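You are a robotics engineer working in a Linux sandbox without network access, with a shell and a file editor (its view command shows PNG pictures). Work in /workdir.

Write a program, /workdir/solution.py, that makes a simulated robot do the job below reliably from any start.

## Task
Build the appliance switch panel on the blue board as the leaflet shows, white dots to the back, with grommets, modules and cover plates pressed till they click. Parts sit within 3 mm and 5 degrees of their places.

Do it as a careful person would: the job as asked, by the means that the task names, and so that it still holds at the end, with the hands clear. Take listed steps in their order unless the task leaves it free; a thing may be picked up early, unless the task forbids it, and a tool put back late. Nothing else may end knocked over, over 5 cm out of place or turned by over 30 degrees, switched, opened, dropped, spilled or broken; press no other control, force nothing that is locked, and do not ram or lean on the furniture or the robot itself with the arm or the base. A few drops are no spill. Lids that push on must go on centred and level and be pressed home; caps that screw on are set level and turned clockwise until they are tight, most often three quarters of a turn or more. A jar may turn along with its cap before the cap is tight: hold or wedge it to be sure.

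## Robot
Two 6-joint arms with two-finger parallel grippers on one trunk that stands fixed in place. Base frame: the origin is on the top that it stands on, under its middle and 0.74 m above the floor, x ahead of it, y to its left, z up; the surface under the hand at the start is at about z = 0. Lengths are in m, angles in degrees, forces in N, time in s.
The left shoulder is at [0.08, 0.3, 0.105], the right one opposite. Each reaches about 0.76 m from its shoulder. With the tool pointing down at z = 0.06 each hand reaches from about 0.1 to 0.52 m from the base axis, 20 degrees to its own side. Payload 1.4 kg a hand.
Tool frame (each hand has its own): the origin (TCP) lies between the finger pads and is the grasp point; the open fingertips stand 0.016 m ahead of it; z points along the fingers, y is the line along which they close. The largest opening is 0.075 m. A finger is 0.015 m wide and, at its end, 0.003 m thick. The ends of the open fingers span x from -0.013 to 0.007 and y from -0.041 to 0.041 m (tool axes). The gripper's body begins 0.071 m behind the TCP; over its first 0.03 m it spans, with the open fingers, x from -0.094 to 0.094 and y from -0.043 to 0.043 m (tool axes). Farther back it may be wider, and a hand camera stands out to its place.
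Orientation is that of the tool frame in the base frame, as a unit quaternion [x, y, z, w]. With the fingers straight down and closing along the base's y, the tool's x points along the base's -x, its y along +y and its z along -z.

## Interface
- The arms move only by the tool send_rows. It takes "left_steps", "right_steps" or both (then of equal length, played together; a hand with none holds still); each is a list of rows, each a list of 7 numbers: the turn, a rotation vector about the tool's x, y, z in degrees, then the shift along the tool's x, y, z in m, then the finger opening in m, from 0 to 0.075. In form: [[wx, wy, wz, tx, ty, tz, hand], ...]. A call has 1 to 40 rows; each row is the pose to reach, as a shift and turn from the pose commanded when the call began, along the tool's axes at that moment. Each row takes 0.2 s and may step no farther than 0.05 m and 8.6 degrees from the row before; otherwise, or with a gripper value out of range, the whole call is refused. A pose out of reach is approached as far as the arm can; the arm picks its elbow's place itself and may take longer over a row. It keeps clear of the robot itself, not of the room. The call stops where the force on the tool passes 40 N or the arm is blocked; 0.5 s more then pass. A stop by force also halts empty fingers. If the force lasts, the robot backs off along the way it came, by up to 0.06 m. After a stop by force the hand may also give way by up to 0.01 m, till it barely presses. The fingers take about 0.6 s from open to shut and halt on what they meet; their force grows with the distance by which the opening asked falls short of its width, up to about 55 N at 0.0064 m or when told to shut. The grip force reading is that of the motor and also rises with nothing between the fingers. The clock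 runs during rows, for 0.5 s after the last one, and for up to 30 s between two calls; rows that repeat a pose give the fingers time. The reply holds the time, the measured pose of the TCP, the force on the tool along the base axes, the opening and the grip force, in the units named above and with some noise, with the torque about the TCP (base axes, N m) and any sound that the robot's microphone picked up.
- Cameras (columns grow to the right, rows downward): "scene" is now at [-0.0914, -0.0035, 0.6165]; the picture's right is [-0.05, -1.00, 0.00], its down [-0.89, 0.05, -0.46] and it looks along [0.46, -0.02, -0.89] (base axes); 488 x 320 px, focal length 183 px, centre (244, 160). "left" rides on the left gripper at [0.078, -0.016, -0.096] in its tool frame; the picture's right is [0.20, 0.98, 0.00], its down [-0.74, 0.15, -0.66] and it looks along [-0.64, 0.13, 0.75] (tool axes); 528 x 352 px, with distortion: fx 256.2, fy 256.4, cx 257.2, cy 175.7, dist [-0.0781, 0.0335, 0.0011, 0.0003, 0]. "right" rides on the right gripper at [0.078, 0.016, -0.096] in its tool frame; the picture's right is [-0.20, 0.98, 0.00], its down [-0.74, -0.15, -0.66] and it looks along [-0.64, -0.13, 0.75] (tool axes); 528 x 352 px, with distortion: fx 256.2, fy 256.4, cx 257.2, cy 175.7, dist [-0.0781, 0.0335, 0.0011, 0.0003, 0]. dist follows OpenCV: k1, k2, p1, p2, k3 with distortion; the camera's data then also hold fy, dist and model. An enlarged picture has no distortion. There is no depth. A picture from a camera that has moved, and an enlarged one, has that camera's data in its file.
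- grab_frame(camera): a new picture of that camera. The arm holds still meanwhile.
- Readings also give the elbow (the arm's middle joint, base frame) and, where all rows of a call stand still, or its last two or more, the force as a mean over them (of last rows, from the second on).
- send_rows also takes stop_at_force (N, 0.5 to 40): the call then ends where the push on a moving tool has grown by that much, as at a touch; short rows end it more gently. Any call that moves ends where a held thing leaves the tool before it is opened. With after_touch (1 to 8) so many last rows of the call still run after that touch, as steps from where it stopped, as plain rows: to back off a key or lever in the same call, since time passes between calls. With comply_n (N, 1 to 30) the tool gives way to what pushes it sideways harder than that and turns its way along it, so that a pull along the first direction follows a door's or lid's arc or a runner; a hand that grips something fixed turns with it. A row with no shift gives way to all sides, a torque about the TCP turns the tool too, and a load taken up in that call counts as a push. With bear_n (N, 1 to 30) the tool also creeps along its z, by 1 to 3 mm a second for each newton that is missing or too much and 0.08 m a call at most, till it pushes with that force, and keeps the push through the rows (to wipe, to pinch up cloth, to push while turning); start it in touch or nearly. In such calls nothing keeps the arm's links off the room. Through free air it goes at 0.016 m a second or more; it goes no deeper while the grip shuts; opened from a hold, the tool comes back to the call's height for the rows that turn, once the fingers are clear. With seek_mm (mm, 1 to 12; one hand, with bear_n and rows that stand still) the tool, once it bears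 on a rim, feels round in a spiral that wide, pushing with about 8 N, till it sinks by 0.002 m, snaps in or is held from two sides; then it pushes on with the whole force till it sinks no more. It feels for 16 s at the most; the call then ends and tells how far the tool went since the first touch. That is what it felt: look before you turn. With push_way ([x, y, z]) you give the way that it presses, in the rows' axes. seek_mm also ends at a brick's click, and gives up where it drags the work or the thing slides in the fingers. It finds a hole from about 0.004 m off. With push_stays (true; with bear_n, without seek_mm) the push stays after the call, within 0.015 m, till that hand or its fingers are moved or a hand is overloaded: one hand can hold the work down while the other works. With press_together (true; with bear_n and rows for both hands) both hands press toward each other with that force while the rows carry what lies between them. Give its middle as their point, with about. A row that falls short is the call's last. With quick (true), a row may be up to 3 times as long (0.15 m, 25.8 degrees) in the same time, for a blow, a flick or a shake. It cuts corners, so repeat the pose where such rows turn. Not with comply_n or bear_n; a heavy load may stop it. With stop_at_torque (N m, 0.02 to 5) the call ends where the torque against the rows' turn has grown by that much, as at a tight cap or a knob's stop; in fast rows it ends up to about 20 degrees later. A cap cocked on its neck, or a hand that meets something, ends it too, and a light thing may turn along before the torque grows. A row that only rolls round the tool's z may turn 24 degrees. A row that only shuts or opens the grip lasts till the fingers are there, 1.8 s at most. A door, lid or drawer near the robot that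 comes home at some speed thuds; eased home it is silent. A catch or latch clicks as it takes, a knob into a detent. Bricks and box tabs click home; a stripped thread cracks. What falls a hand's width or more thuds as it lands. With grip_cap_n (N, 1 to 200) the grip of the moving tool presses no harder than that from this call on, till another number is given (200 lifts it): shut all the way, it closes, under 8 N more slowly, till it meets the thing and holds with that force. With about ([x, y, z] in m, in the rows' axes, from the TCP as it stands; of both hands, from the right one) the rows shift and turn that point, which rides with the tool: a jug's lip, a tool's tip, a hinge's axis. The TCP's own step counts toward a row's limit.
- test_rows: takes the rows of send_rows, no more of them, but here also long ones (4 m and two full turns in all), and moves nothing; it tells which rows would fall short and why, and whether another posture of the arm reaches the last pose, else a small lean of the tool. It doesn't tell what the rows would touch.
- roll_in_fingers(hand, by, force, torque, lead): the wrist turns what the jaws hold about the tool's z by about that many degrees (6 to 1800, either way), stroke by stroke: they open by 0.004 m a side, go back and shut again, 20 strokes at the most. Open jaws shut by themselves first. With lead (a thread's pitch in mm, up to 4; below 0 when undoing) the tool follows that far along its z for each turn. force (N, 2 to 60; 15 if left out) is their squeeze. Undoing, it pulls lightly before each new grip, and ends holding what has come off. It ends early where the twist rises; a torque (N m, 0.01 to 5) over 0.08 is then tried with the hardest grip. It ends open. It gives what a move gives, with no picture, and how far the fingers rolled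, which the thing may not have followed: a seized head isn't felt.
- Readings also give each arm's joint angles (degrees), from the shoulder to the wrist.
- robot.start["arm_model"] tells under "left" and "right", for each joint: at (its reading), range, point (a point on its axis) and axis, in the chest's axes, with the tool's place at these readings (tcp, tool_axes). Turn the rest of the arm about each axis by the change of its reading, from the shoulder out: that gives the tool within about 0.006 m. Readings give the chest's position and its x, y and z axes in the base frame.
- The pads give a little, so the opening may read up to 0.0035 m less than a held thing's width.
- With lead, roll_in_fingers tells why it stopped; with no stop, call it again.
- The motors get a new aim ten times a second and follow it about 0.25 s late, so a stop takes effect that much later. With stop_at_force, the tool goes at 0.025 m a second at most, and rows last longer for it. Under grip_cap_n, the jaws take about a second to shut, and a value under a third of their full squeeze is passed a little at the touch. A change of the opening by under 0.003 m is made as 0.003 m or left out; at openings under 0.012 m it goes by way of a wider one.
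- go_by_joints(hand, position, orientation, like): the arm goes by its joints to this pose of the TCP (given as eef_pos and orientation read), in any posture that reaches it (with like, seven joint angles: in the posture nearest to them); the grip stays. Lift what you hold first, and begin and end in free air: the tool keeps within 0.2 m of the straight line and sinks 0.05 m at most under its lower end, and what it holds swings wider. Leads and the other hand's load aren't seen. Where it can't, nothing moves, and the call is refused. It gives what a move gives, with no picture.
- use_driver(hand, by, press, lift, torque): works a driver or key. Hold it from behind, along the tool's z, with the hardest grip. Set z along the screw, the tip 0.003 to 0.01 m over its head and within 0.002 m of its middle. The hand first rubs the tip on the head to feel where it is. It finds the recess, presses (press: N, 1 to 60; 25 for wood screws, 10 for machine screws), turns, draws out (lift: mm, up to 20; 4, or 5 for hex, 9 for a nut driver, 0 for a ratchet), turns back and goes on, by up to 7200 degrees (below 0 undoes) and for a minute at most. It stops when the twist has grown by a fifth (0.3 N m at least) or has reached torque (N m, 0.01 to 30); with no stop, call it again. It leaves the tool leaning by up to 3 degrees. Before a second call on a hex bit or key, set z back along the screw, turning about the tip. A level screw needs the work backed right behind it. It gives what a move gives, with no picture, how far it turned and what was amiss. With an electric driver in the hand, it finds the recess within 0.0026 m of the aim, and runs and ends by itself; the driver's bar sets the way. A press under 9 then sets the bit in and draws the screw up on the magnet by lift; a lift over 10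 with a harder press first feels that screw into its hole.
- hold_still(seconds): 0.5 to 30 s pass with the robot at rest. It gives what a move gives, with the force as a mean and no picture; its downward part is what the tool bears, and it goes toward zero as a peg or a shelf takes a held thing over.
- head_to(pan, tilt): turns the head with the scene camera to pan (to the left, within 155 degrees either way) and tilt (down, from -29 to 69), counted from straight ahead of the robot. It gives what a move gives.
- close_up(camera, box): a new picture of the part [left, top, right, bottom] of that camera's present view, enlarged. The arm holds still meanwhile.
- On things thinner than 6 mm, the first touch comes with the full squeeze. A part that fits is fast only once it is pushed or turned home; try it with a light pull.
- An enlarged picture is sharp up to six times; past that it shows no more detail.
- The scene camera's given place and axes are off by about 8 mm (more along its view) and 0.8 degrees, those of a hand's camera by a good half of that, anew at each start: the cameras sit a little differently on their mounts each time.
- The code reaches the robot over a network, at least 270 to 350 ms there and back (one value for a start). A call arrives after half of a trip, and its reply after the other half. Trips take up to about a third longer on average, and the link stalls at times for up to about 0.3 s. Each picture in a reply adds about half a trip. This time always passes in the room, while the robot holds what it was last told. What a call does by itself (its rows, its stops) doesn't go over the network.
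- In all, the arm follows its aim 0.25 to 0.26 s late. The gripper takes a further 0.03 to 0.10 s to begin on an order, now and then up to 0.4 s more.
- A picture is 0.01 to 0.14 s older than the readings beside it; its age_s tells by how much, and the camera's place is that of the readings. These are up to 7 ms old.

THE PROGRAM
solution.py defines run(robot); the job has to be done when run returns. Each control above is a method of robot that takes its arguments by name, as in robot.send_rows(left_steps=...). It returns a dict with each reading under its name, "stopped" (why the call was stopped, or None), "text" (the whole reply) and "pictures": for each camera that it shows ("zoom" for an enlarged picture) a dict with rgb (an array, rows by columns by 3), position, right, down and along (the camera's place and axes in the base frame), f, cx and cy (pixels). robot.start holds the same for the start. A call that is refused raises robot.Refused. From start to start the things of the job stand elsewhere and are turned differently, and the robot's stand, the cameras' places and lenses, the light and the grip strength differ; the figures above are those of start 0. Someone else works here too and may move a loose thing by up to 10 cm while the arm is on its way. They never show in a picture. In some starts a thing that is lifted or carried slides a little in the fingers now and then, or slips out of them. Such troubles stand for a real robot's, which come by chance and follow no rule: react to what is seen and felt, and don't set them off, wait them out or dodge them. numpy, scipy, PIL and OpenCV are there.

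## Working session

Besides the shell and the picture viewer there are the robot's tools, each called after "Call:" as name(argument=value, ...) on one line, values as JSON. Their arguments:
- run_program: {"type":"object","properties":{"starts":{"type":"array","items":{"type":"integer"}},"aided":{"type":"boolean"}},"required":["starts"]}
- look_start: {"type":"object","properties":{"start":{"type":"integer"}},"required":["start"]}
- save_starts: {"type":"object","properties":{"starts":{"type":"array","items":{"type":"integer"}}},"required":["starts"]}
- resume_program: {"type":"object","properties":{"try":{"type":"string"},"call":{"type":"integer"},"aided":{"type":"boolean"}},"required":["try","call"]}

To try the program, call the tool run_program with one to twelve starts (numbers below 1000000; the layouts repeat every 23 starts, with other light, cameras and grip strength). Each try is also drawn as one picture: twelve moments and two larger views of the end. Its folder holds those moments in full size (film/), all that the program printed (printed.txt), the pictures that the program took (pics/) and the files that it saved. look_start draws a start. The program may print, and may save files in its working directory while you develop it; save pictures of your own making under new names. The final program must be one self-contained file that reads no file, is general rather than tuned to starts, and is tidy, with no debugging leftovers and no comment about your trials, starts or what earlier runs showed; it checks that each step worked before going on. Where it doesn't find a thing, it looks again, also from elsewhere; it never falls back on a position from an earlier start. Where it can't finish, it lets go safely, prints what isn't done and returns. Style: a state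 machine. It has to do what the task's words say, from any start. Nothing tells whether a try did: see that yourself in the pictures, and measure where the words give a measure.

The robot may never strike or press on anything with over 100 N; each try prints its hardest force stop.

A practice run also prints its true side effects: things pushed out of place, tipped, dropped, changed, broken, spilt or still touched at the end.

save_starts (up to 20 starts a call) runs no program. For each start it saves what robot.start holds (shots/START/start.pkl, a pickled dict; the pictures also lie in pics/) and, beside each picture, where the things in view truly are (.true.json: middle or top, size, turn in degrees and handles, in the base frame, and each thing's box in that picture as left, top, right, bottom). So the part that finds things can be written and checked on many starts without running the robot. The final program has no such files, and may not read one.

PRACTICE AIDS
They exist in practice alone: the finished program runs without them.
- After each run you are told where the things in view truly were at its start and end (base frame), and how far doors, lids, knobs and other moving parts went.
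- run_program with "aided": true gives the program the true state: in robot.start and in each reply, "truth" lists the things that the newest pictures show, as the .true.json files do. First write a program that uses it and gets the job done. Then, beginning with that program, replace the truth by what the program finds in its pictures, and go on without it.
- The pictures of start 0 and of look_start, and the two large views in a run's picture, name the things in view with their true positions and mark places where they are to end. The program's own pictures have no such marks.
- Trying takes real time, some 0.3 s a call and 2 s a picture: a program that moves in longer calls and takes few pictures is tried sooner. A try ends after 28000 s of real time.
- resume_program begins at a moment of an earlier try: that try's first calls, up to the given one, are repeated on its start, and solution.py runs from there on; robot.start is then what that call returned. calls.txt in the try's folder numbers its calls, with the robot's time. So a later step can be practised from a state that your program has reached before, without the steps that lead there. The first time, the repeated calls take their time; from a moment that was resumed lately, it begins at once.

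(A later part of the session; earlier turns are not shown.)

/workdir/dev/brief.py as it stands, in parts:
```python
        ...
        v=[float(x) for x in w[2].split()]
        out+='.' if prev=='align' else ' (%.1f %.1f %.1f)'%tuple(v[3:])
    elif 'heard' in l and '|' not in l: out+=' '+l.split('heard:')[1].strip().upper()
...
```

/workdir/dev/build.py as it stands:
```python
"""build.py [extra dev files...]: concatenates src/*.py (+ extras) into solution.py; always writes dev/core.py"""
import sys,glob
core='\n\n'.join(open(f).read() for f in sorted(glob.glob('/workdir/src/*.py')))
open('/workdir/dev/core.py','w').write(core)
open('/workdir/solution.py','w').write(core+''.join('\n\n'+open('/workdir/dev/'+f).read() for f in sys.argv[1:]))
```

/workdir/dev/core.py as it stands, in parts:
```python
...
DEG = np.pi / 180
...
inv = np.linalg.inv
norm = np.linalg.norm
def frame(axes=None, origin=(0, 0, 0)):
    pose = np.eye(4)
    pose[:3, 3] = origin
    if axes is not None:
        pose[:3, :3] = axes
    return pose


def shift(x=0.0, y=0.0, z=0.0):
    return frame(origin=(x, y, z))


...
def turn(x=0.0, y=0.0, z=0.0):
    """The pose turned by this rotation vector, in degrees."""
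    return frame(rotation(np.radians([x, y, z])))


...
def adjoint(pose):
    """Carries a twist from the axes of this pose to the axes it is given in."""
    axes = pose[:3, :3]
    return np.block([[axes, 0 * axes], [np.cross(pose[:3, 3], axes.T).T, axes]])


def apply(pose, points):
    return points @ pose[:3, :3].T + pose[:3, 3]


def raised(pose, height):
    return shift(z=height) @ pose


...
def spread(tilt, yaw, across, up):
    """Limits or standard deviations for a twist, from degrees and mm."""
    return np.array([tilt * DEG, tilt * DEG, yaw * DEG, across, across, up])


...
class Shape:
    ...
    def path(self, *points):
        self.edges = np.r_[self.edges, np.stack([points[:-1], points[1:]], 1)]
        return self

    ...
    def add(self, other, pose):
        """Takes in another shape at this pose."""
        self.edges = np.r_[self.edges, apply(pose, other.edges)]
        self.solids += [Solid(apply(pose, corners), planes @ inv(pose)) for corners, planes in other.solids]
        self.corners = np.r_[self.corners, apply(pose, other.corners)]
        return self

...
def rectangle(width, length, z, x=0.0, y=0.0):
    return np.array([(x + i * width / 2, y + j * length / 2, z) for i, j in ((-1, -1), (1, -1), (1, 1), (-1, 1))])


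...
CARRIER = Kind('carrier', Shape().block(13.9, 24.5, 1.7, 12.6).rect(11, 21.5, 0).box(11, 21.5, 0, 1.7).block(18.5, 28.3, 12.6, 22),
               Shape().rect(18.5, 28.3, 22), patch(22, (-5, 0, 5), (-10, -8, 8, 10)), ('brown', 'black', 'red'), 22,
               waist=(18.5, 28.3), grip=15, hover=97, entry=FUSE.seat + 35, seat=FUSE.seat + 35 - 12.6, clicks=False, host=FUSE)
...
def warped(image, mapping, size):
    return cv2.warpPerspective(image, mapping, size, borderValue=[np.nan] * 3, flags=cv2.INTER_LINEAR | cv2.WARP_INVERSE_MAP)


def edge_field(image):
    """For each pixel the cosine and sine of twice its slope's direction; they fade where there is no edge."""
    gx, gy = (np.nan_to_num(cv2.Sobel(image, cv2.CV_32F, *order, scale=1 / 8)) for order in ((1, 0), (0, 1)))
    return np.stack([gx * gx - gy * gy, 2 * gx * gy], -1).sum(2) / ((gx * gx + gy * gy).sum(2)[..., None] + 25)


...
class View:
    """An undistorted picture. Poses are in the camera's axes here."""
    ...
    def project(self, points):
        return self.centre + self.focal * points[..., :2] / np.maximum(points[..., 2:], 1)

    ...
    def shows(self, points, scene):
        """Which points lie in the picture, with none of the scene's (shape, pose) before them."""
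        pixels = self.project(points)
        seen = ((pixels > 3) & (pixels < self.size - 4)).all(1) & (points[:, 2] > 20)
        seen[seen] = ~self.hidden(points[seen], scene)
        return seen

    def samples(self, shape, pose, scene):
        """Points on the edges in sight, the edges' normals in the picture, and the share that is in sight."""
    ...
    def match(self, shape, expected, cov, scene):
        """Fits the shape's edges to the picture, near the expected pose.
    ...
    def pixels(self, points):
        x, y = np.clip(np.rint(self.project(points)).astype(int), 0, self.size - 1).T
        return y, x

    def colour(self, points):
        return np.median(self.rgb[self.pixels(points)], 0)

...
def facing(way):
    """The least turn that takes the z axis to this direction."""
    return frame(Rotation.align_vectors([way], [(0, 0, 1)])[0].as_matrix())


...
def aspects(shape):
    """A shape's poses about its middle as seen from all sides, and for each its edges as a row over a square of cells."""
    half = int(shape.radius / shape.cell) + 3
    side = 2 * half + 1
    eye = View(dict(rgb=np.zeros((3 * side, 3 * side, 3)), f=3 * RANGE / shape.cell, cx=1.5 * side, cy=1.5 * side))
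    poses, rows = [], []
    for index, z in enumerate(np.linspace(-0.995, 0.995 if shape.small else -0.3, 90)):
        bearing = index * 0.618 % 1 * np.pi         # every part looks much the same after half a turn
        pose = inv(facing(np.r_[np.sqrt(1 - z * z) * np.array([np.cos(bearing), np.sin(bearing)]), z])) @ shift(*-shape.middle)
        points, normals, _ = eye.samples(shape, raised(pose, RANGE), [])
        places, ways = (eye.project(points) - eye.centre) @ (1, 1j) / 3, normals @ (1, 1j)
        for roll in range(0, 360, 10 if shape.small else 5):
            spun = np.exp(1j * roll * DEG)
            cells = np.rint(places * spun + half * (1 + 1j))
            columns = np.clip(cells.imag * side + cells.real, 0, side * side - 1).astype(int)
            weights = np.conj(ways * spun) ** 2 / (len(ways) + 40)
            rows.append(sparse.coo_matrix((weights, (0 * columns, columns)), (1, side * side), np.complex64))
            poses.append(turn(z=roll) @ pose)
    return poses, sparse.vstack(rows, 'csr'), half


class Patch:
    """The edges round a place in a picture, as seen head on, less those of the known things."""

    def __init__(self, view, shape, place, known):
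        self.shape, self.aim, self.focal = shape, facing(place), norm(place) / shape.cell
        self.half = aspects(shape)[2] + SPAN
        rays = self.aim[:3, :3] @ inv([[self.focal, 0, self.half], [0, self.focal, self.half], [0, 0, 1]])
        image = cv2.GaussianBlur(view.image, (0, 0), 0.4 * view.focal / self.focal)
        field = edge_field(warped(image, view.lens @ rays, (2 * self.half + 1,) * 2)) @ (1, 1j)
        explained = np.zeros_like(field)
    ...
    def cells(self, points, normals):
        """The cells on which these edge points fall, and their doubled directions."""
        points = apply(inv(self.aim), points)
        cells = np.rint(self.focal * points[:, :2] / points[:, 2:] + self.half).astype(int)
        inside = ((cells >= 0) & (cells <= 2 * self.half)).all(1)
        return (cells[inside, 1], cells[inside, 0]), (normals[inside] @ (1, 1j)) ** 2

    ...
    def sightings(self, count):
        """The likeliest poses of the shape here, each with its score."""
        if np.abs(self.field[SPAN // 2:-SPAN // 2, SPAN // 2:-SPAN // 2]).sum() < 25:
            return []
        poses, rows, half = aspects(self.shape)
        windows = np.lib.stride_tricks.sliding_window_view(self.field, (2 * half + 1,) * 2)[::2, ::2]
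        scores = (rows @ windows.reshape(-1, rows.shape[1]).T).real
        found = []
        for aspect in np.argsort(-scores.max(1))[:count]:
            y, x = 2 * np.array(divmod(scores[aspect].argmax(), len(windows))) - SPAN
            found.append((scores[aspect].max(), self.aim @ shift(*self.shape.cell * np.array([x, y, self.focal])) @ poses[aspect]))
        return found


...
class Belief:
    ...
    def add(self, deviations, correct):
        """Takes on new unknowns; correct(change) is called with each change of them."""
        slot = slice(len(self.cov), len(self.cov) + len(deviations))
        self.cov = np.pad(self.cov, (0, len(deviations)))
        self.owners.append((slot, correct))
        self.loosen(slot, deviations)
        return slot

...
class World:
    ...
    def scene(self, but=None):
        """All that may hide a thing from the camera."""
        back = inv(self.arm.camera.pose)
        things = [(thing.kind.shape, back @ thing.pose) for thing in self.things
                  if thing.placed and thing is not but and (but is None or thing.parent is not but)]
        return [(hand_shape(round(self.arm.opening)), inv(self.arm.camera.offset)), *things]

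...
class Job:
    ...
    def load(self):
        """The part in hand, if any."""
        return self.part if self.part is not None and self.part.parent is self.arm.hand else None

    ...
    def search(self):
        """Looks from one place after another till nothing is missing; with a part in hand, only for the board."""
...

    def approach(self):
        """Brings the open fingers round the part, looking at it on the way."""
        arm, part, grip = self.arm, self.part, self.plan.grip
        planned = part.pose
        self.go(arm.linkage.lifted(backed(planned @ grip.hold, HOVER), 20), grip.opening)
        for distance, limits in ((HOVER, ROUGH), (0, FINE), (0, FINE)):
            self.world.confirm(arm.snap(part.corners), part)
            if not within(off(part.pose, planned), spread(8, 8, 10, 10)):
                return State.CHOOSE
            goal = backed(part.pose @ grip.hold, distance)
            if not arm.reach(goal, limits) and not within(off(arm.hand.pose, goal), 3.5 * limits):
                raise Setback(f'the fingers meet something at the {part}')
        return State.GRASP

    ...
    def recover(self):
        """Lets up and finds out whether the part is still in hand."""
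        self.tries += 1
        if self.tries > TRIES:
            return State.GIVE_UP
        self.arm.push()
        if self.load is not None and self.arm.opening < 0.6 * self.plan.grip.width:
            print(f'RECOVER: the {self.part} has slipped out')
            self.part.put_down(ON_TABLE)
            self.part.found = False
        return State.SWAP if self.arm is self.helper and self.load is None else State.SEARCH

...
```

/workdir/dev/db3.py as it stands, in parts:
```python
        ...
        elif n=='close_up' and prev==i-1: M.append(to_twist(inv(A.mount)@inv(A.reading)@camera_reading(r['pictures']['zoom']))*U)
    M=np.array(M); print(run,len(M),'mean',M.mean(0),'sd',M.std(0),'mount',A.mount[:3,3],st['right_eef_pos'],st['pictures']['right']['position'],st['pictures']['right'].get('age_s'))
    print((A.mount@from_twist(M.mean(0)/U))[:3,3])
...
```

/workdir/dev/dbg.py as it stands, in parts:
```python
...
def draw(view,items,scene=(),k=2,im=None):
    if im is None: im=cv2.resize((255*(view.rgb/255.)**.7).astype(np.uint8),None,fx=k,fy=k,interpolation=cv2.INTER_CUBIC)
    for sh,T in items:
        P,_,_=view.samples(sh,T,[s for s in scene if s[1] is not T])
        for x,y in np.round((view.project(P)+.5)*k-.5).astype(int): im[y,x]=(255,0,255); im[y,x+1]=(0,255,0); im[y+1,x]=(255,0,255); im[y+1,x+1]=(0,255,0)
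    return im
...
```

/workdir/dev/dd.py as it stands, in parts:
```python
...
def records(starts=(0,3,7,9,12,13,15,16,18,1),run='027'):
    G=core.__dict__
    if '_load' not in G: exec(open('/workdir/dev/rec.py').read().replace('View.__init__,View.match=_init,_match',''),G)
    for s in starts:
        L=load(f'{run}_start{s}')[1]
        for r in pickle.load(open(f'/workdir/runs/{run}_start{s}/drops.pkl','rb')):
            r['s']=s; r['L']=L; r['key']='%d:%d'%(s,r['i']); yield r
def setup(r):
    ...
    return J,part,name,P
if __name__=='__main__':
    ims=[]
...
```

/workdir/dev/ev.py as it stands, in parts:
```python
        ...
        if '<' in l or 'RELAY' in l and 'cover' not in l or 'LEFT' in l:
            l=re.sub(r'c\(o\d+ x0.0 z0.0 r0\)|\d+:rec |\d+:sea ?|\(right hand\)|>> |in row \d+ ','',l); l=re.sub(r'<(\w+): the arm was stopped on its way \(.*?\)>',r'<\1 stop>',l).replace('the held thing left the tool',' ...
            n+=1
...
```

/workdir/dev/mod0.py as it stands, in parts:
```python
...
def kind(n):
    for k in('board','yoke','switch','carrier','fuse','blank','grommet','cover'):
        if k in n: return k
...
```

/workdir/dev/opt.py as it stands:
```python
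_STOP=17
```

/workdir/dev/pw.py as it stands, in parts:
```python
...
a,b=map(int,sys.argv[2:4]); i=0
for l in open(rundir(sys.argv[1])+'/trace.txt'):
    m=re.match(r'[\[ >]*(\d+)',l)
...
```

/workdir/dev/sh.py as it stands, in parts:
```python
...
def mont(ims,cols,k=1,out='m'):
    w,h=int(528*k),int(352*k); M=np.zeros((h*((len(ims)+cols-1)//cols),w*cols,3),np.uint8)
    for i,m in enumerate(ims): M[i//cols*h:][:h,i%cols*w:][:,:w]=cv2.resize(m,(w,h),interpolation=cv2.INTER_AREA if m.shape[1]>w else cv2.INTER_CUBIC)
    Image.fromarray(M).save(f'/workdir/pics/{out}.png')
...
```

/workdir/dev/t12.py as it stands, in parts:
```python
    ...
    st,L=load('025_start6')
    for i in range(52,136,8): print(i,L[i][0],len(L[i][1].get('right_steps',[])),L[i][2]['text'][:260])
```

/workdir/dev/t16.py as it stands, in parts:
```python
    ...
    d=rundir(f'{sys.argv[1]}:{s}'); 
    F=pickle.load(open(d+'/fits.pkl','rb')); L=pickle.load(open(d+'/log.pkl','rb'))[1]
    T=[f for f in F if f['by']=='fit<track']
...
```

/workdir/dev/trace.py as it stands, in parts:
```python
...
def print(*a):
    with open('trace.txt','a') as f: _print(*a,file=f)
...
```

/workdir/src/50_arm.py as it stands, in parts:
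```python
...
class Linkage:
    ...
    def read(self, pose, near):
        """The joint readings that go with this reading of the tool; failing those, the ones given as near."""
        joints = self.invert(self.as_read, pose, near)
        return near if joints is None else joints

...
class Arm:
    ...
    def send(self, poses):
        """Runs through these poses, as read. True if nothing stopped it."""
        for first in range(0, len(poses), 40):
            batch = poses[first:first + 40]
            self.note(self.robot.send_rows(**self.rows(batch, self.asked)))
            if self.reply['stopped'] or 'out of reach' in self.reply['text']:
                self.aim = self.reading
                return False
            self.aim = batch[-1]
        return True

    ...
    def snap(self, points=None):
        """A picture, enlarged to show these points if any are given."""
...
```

View /workdir/pics/m.png

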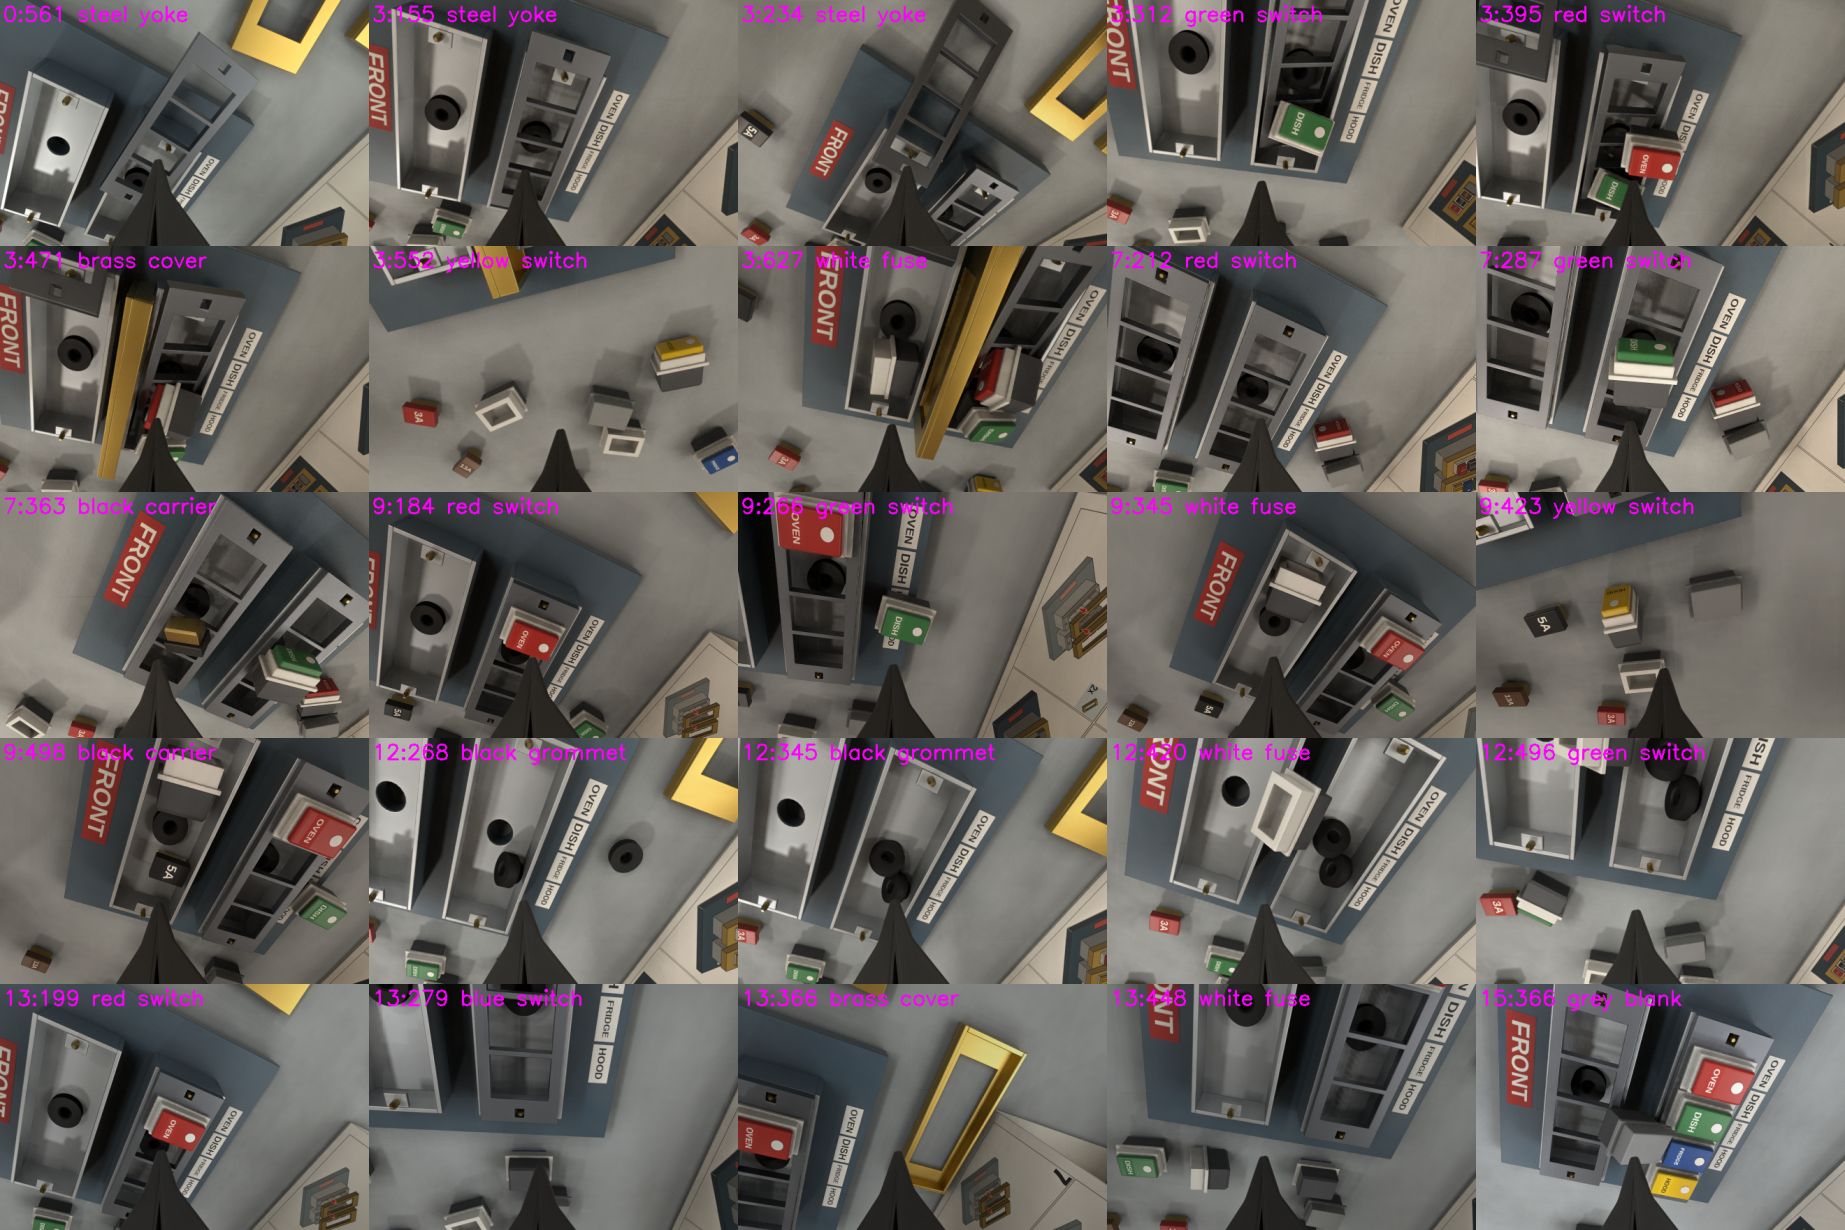

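View /workdir/pics/m2.png

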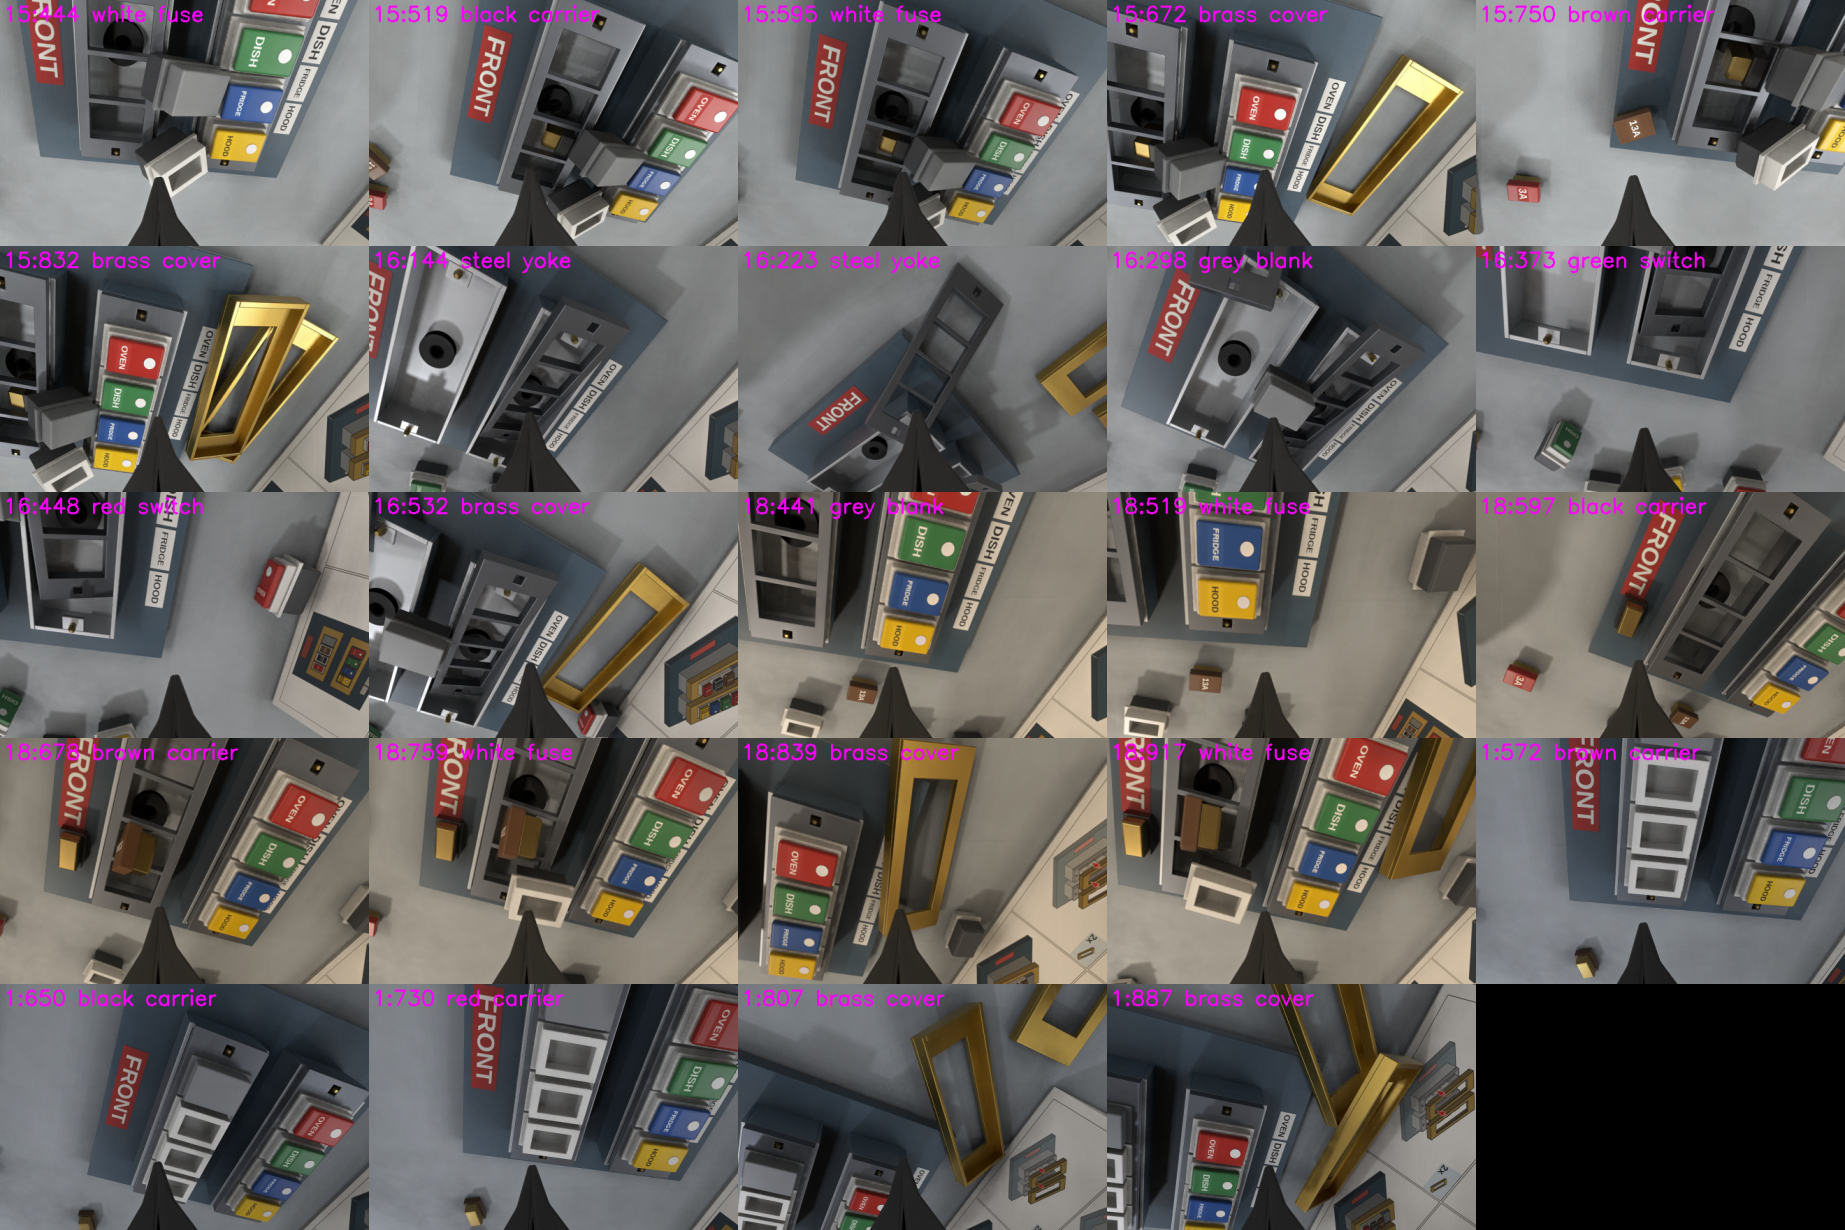

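```bash
cd /workdir/dev && export OMP_NUM_THREADS=1; python3 - <<'E'
from dbg import *
import re,os
for d in sorted(glob.glob('/workdir/runs/0[12]*')):
    if not os.path.exists(d+'/trace.txt') or not os.path.exists(d+'/log.pkl'): continue
    T=open(d+'/trace.txt').read().split('\n'); hits=[i for i,l in enumerate(T) if 'slipped out' in l]
    if not hits: continue
    st,L=pickle.load(open(d+'/log.pkl','rb'))
    for h in hits:
        m=[re.match(r' +>> (\d+) (.*)',l) for l in T[max(h-8,0):h]]; m=[x for x in m if x and 'left the tool' in x[2]]
        ap=[l for l in T[:h] if '] approach' in l][-1]
        if not m: print(d[-12:],'??',T[h]); continue
        i=int(m[-1][1]); n,k,r,tag=L[i]; prev=[l for l in L[:i] if l[0]=='send_rows'][-1]
        print(d.split('/')[-1],i,tag,re.sub(' +',' ',ap.split('approach')[1])[:48],'| rows',len(k['right_steps']),re.search(r'row \d+',m[-1][2]+' row 0')[0],'hand',np.round(np.array(r['right_eef_pos'])*1e3),'from',np.round(np.array(prev[2]['right_eef_pos'])*1e3),r.get('heard'))
E
```

```text
025_start14 614 carry  black carrier at [ 124. -242. -0.] side -90 lea | rows 21 row 4 hand [ 152. -215.   80.] from [ 134. -230.   34.] None
025_start17 535 carry  white fuse at [ 347. -416. 0.] side 0 lean 6 | rows 22 row 13 hand [ 375. -237.  125.] from [ 362. -410.   51.] None
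026_start2 733 carry  brass cover at [326. 152. -0.] side 0 lean 11 | rows 20 row 5 hand [334. 107.  94.] from [329. 136.  39.] None
026_start3 208 carry  steel yoke at [ 98. -13. -0.] side 0 lean 19 RE | rows 9 row 9 hand [180.   9.  37.] from [101.  -8.  28.] None
026_start9 109 search  black grommet at [ 179. -491. 0.] side 0 lean 0 | rows 30 row 26 hand [ 163. -457.  211.] from [ 247. -444.  243.] thud
029_start29 163 carry  steel yoke at [125. -33. 0.] side 0 lean 0 | rows 17 row 1 hand [137. -32.  76.] from [135. -32.  74.] None
029_start29 220 carry  steel yoke at [243. 105. -0.] side 0 lean 0 | rows 3 row 3 hand [252. 105.  71.] from [252. 106.  26.] None
029_start29 272 carry  red switch at [ 430. -332. 0.] side 0 lean 0 | rows 3 row 3 hand [ 436. -335.   95.] from [ 436. -336.   48.] None
029_start38 819 carry  brass cover at [402. 72. -0.] side 0 lean 11 | rows 12 row 7 hand [400. -81. 125.] from [408.  34.  81.] None
029_start39 199 carry  steel yoke at [251. 116. 0.] side 0 lean 6 | rows 15 row 4 hand [289.  57.  97.] from [260. 111.  77.] None
```

```bash
cd /workdir && cat > src/35_fallen.py <<'E'
# ---------------------------------------------------------------- vision for fallen parts

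SPAN = 20           # how many cells round a place a fallen part is looked for
RANGE = 280.0       # the usual distance from the camera


def facing(way):
    """The least turn that takes the z axis to this direction."""
    return frame(Rotation.align_vectors([way], [(0, 0, 1)])[0].as_matrix())


@cache
def aspects(shape):
    """A shape's poses about its middle as seen from all sides, and for each its edges as a row over a square of cells."""
    half = int(shape.radius / shape.cell) + 3
    side = 2 * half + 1
    eye = View(dict(rgb=np.zeros((3 * side, 3 * side, 3)), f=3 * RANGE / shape.cell, cx=1.5 * side, cy=1.5 * side))
    poses, rows = [], []
    for index, z in enumerate(np.linspace(-0.99, 0.99, 100)):
        bearing = index * 0.618 % 1 * np.pi         # every part looks much the same after half a turn
        pose = inv(facing(np.r_[np.sqrt(1 - z * z) * np.array([np.cos(bearing), np.sin(bearing)]), z])) @ shift(*-shape.middle)
        points, normals, _ = eye.samples(shape, raised(pose, RANGE), [])
        places, ways = (eye.project(points) - eye.centre) @ (1, 1j) / 3, normals @ (1, 1j)
        for roll in range(0, 360, 10 if shape.small else 6):
            spun = np.exp(1j * roll * DEG)
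            cells = np.rint(places * spun + half * (1 + 1j))
            columns = 2 * np.clip(cells.imag * side + cells.real, 0, side * side - 1).astype(int)
            weights = (ways * spun) ** 2 / (len(ways) + 60)
            rows.append(sparse.coo_matrix((np.r_[weights.real, weights.imag], (np.zeros(2 * len(ways), int), np.r_[columns, columns + 1])),
                                          (1, 2 * side * side), np.float32))
            poses.append(turn(z=roll) @ pose)
    return poses, sparse.vstack(rows, 'csr'), half


class Patch:
    """The edges round a place in a picture, as seen head on, less those of the known things."""

    def __init__(self, view, shape, place, known):
        self.shape, self.aim, self.focal = shape, facing(place), norm(place) / shape.cell
        self.half = aspects(shape)[2] + SPAN
        rays = self.aim[:3, :3] @ inv([[self.focal, 0, self.half], [0, self.focal, self.half], [0, 0, 1]])
        image = cv2.GaussianBlur(view.image, (0, 0), 0.4 * view.focal / self.focal)
        field = edge_field(warped(image, view.lens @ rays, (2 * self.half + 1,) * 2))
        explained = np.zeros_like(field)
        np.add.at(explained, *self.cells(*known))
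        explained = 12 * cv2.GaussianBlur(explained, (0, 0), 1.2)
        field *= 1 - np.clip((field * explained).sum(2) / (norm(field, axis=2) + 1e-6), 0, 1)[..., None]
        self.field = cv2.GaussianBlur(field, (0, 0), 0.8)

    def cells(self, points, normals):
        """The cells on which these edge points fall, and their doubled directions."""
        points = apply(inv(self.aim), points)
        cells = np.rint(self.focal * points[:, :2] / points[:, 2:] + self.half).astype(int)
        inside = ((cells >= 0) & (cells <= 2 * self.half)).all(1)
        ways = (normals[inside] @ (1, 1j)) ** 2
        return (cells[inside, 1], cells[inside, 0]), np.c_[ways.real, ways.imag]

    def score(self, points, normals):
        cells, ways = self.cells(points, normals)
        return (self.field[cells] * ways).sum() / max(len(points), 1)

    def sightings(self, count):
        """The likeliest poses of the shape here, each with its score."""
        poses, rows, half = aspects(self.shape)
        busy = cv2.blur(norm(self.field, axis=2), (half, half))[half:-half:2, half:-half:2]
        places = 2 * np.argwhere(busy > BUSY)
        if not len(places):
            return []
        windows = [self.field[y:y + 2 * half + 1, x:x + 2 * half + 1].ravel() for y, x in places]
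        scores = rows @ np.stack(windows, 1)
        found = []
        for aspect in np.argsort(-scores.max(1))[:count]:
            y, x = places[scores[aspect].argmax()] - SPAN
            found.append((scores[aspect].max(), self.aim @ shift(*self.shape.cell * np.array([x, y, self.focal])) @ poses[aspect]))
        return found
BUSY=0.1
E
python3 dev/build.py rec.py opt.py trace.py; cd dev; cat > h1.py <<'E'
from dd import *
import sys
def truth_of(r,J,part,T):
    if not T: return None
    t=min(T,key=lambda t:norm(np.array(t['centre'][:2])*1e3-part.pose[:2,3])); return np.array(t['centre'])*1e3,t['tilt']
def known(view,W):
    sc=W.scene(); S=[view.samples(s,p,[x for x in sc if x[1] is not p])[:2] for s,p in sc]
    return np.concatenate([s[0] for s in S]),np.concatenate([s[1] for s in S])
tilt=lambda T:np.degrees(np.arccos(np.clip(T[2,2],-1,1)))
if __name__=='__main__':
  ims=[]
  for r in records():
    if r['what'][1]!=int(sys.argv[1]): continue
    J,part,T,P=setup(r); tr=truth_of(r,J,part,T); W=J.world; a=J.arm; sh=part.kind.shape
    if tr is None or not sh.small: continue
    C=a.camera.pose; place=apply(inv(C),tr[0]+(3,-4,5)); out=''
    wide=a.snap(); z=a.snap(apply(shift(*tr[0]),rectangle(80,80,0)))
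    if not wide.shows(place[None],W.scene()[:1]).all(): continue
    for v in (wide,z):
        t0=time.time(); p=Patch(v,sh,place,known(v,W)); S=p.sightings(30); t1=time.time()
        if not S: out+=' none'; continue
        out+=' | %.2f d%.0f t%.0f'%(S[0][0],norm(apply(C@S[0][1],sh.middle)-tr[0]),tilt(C@S[0][1]))
    M=[]
    for s,pose in S:
        cov=np.diag(spread(6,6,1.5,1.5)**2); e=inv(pose)[:3,3]-sh.middle; cov[3:,3:]+=np.outer(e,e)*.04**2; A=adjoint(shift(*sh.middle)); cov=A@cov@A.T
        m=z.match(sh,pose,cov,W.scene()); pts,nr,_=z.samples(sh,m.pose,W.scene()); M.append((m.support+p.score(pts,nr),m,s))
    M.sort(key=lambda m:-m[0])
    if not M: print(r['key'],part,out); continue
    tot,m,s=M[0]; print(r['key'],part,tr[1],out,'| best %.2f sup %.2f share %.2f rank %d d%.0f t%.0f'%(tot,m.support,m.share,[x[0] for x in S].index(s),norm(apply(C@m.pose,sh.middle)-tr[0]),tilt(C@m.pose)),'%.1f %.1f'%(t1-t0,time.time()-t1),flush=True)
    im=draw(z,[(sh,m.pose)],W.scene(),k=1); cv2.putText(im,r['key'],(4,30),0,1,(255,0,255),2); ims.append(im)
  mont(ims,6,.6)
E
export OMP_NUM_THREADS=1; python3 h1.py 0
```

```text
3:312 green switch 31  | 0.51 d7 t29 | 0.52 d7 t36 | best 1.48 sup 0.86 share 1.00 rank 7 d9 t156 0.3 2.2
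3:395 red switch 0  | 0.43 d9 t178 | 0.41 d6 t165 | best 1.26 sup 0.73 share 1.00 rank 0 d7 t166 0.2 1.8
3:552 yellow switch 86  | 0.45 d10 t39 | 0.49 d6 t94 | best 1.31 sup 0.67 share 1.00 rank 8 d6 t86 0.2 2.1
3:627 white fuse 83  | 0.36 d7 t87 | 0.39 d7 t87 | best 1.35 sup 0.84 share 0.99 rank 16 d7 t83 0.2 1.7
7:212 red switch 86  | 0.45 d6 t121 | 0.51 d6 t121 | best 1.37 sup 0.75 share 1.00 rank 1 d3 t89 0.3 2.2
7:287 green switch 86  | 0.35 d7 t34 | 0.31 d7 t115 | best 0.95 sup 0.62 share 1.00 rank 15 d8 t109 0.3 2.2
7:363 black carrier 106  | 0.24 d7 t131 | 0.22 d9 t131 | best 0.90 sup 0.59 share 0.87 rank 29 d7 t127 0.1 1.4
9:184 red switch 0  | 0.40 d9 t24 | 0.40 d9 t24 | best 1.19 sup 0.60 share 0.84 rank 19 d20 t23 0.3 1.9
9:266 green switch 0  | 0.43 d14 t12 | 0.44 d14 t12 | best 1.32 sup 0.76 share 1.00 rank 1 d13 t169 0.2 1.8
9:423 yellow switch 78  | 0.45 d12 t79 | 0.47 d12 t79 | best 1.35 sup 0.75 share 1.00 rank 18 d14 t78 0.2 1.6
9:498 black carrier 0  | 0.40 d13 t12 | 0.39 d13 t12 | best 1.50 sup 0.88 share 1.00 rank 9 d14 t0 0.1 1.2
12:268 black grommet 71  | 0.33 d7 t165 | 0.30 d7 t78 | best 1.29 sup 0.78 share 1.00 rank 4 d7 t71 0.1 1.1
12:345 black grommet 47  | 0.34 d9 t28 | 0.30 d9 t27 | best 1.23 sup 0.76 share 1.00 rank 0 d9 t27 0.1 1.2
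12:496 green switch 86  | 0.48 d4 t87 | 0.48 d4 t87 | best 1.28 sup 0.68 share 1.00 rank 17 d5 t87 0.3 1.9
13:199 red switch 0  | 0.35 d8 t35 | 0.35 d5 t22 | best 1.03 sup 0.71 share 0.93 rank 15 d4 t3 0.2 1.8
15:366 grey blank 33  | 0.29 d22 t23 | 0.28 d22 t23 | best 1.14 sup 0.81 share 0.97 rank 28 d3 t33 0.2 2.0
15:444 white fuse 34  | 0.35 d2 t32 | 0.35 d2 t32 | best 1.41 sup 0.90 share 0.89 rank 0 d2 t34 0.2 2.1
15:519 black carrier 83  | 0.24 d29 t35 | 0.26 d31 t35 | best 1.17 sup 0.64 share 0.74 rank 11 d32 t44 0.1 1.4
15:750 brown carrier 0  | 0.37 d4 t18 | 0.37 d4 t18 | best 1.49 sup 0.89 share 1.00 rank 6 d2 t1 0.1 1.3
16:298 grey blank 0  | 0.43 d4 t170 | 0.40 d4 t170 | best 1.09 sup 0.63 share 0.98 rank 22 d7 t6 0.2 1.9
16:373 green switch 78  | 0.50 d2 t79 | 0.54 d2 t79 | best 1.41 sup 0.78 share 1.00 rank 0 d3 t79 0.2 2.0
16:448 red switch 86  | 0.43 d9 t40 | 0.45 d9 t40 | best 1.20 sup 0.67 share 1.00 rank 22 d7 t86 0.2 2.0
18:519 white fuse 180  | 0.38 d10 t172 | 0.40 d10 t172 | best 1.30 sup 0.76 share 1.00 rank 22 d11 t178 0.3 2.8
18:597 black carrier 180  | 0.41 d9 t174 | 0.41 d9 t174 | best 1.30 sup 0.72 share 0.92 rank 8 d9 t177 0.1 1.7
18:678 brown carrier 81  | 0.21 d12 t98 | 0.21 d12 t89 | best 1.15 sup 0.82 share 1.00 rank 17 d9 t83 0.1 1.5
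18:759 white fuse 0  | 0.40 d11 t166 | 0.39 d10 t4 | best 1.42 sup 0.88 share 0.95 rank 0 d9 t0 0.2 1.9
18:917 white fuse 0  | 0.48 d9 t167 | 0.45 d9 t167 | best 1.48 sup 0.88 share 1.00 rank 11 d9 t0 0.2 1.8
1:572 brown carrier 180  | 0.38 d5 t176 | 0.39 d5 t176 | best 1.32 sup 0.76 share 1.00 rank 1 d5 t178 0.2 1.7
```

View /workdir/pics/m.png

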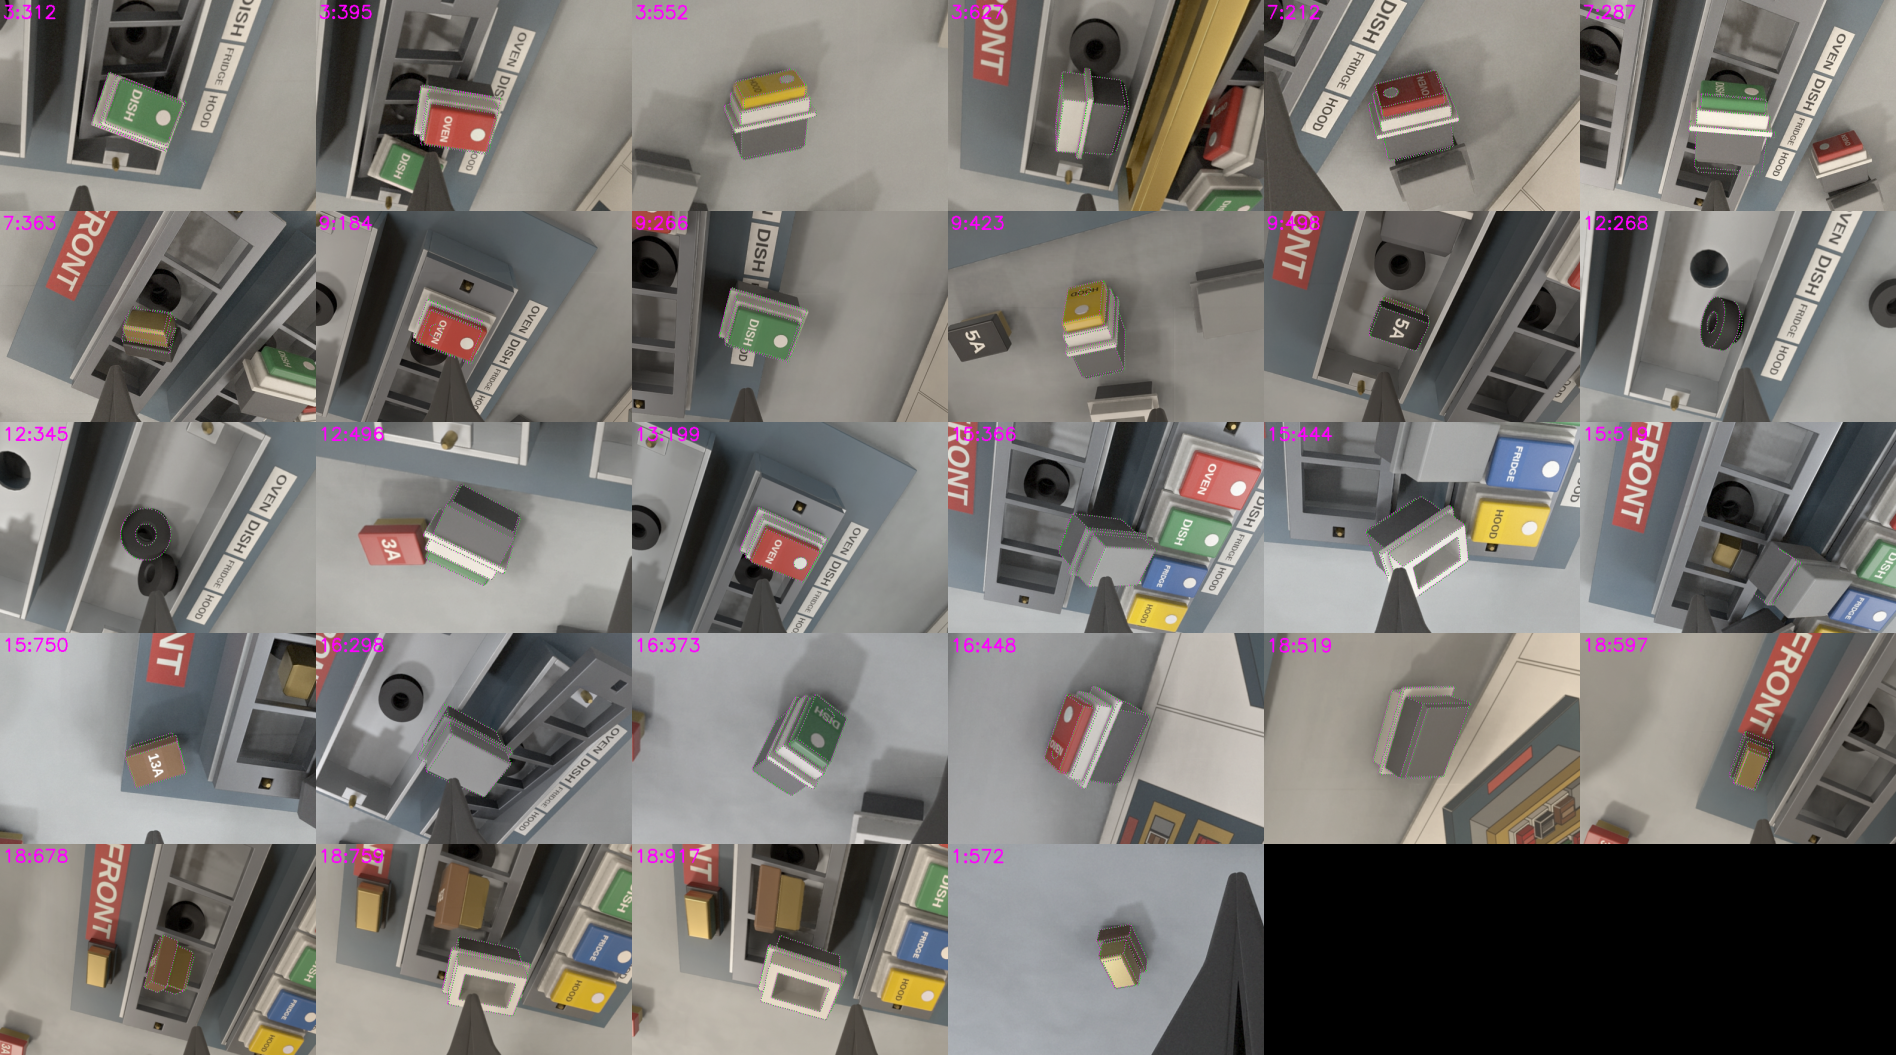

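```bash
cd /workdir/dev && cat > h2.py <<'E'
from h1 import *
import collections
def skin(shape):
    rng=np.random.default_rng(0); P=[];N=[]
    for c,_ in shape.solids:
        H=ConvexHull(c)
        for tri,eq in zip(c[H.simplices],H.equations):
            n=rng.poisson(norm(np.cross(*(tri[1:]-tri[0])))/2/(2*shape.cell)**2); P.append(rng.dirichlet((1,1,1),n)@tri); N.append(np.tile(eq[:3],(n,1)))
    return np.concatenate(P),np.concatenate(N)
D=collections.defaultdict(list); out=[]
for r in records():
    if r['what'][1]: continue
    J,part,T,P=setup(r); tr=truth_of(r,J,part,T); W=J.world; a=J.arm; sh=part.kind.shape
    if tr is None or not sh.small: continue
    C=a.camera.pose; place=apply(inv(C),tr[0]+(3,-4,5))
    wide=a.snap(); z=a.snap(apply(shift(*tr[0]),rectangle(80,80,0)))
    if not wide.shows(place[None],W.scene()[:1]).all(): continue
    p=Patch(z,sh,place,known(z,W)); M=[]
    for s,pose in p.sightings(25):
        if abs(tilt(C@pose)-tr[1])>25: continue
        cov=np.diag(spread(6,6,1.5,1.5)**2); e=inv(pose)[:3,3]-sh.middle; cov[3:,3:]+=np.outer(e,e)*.04**2; A=adjoint(shift(*sh.middle)); cov=A@cov@A.T
        m=z.match(sh,pose,cov,W.scene()); pts,nr,_=z.samples(sh,m.pose,W.scene()); M.append((m.support+p.score(pts,nr),m))
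    if not M: continue
    m=max(M,key=lambda m:m[0])[1]
    if abs(tilt(C@m.pose)-tr[1])>8: continue
    g=apply(inv(C),np.array([(x,y,0) for x in range(100,560,15) for y in range(-550,250,15)])); g=g[wide.shows(g,W.scene())]; mat=wide.colour(g)
    P,N=skin(sh); q=apply(m.pose,P); v=wide.shows(q,[(sh,m.pose)]+W.scene())&((N@m.pose[:3,:3].T*q).sum(1)/norm(q,axis=1)<-.25); P,N,q=P[v],N[v],q[v]; col=wide.rgb[wide.pixels(q)]/mat; up=(N@(C@m.pose)[:3,:3].T)[:,2]
    cuts={'switch':(20.3,30.4),'carrier':(12.6,),'grommet':()}.get(part.kind.name,(20.3,)); coat=np.searchsorted(cuts,P[:,2]-.01*N[:,2])
    for c in set(coat):
        name=part.colour if c==len(cuts) else 'white' if c==1 else 'brassC' if part.kind is CARRIER else 'body'
        for hi in(0,1):
            k=(coat==c)&((up>.6)==hi)
            if k.sum()>8: D[name,hi].append(np.median(col[k],0))
for k in sorted(D): print(k,' '.join('(%.2f %.2f %.2f)'%tuple(x) for x in D[k][:9]))
E
export OMP_NUM_THREADS=1; python3 h2.py
```

```text
('black', 0) (0.13 0.12 0.10) (0.16 0.15 0.15) (0.24 0.13 0.11)
('black', 1) (0.30 0.29 0.28) (0.25 0.23 0.23) (0.34 0.28 0.23)
('body', 0) (0.18 0.17 0.16) (0.12 0.11 0.11) (0.28 0.27 0.26) (0.20 0.20 0.20) (0.24 0.24 0.24) (0.23 0.22 0.22) (0.37 0.35 0.36) (0.20 0.19 0.19) (0.20 0.19 0.18)
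('body', 1) (0.52 0.51 0.51) (0.45 0.44 0.44) (0.52 0.50 0.50) (0.61 0.59 0.61) (0.62 0.61 0.62) (0.73 0.72 0.73) (0.45 0.44 0.44) (0.49 0.47 0.48)
('brassC', 0) (0.33 0.29 0.24) (0.22 0.21 0.16) (0.47 0.30 0.18) (0.44 0.37 0.24)
('brassC', 1) (0.70 0.57 0.31) (0.42 0.32 0.16) (1.58 1.38 0.88)
('brown', 0) (0.38 0.28 0.21) (0.35 0.28 0.24)
('brown', 1) (0.69 0.50 0.38) (0.52 0.35 0.25) (0.38 0.31 0.24)
('green', 0) (0.38 0.55 0.37) (0.26 0.41 0.27)
('green', 1) (0.40 0.68 0.41) (0.50 0.82 0.50) (0.77 0.90 0.75) (0.62 0.76 0.61)
('grey', 0) (0.51 0.49 0.49)
('grey', 1) (0.90 0.89 0.88)
('red', 0) (0.66 0.42 0.37) (0.37 0.14 0.13) (0.85 0.50 0.46) (0.75 0.27 0.25)
('red', 1) (1.12 0.38 0.34) (0.96 0.40 0.36) (1.21 0.41 0.37) (0.97 0.45 0.43)
('white', 0) (0.67 0.63 0.58) (1.01 0.86 0.75) (0.54 0.51 0.48) (0.61 0.44 0.42) (0.82 0.78 0.75) (0.82 0.71 0.57) (0.62 0.61 0.60) (0.83 0.79 0.76) (0.82 0.79 0.75)
('white', 1) (0.87 0.86 0.80) (0.82 0.77 0.73) (1.34 1.29 1.24) (1.40 1.36 1.32) (1.44 1.40 1.35) (0.91 0.89 0.87) (1.59 1.54 1.52) (1.51 1.47 1.42) (1.04 1.00 0.96)
('yellow', 0) (0.70 0.57 0.23) (0.86 0.68 0.20)
('yellow', 1) (1.22 1.00 0.31) (1.36 1.09 0.55)
```

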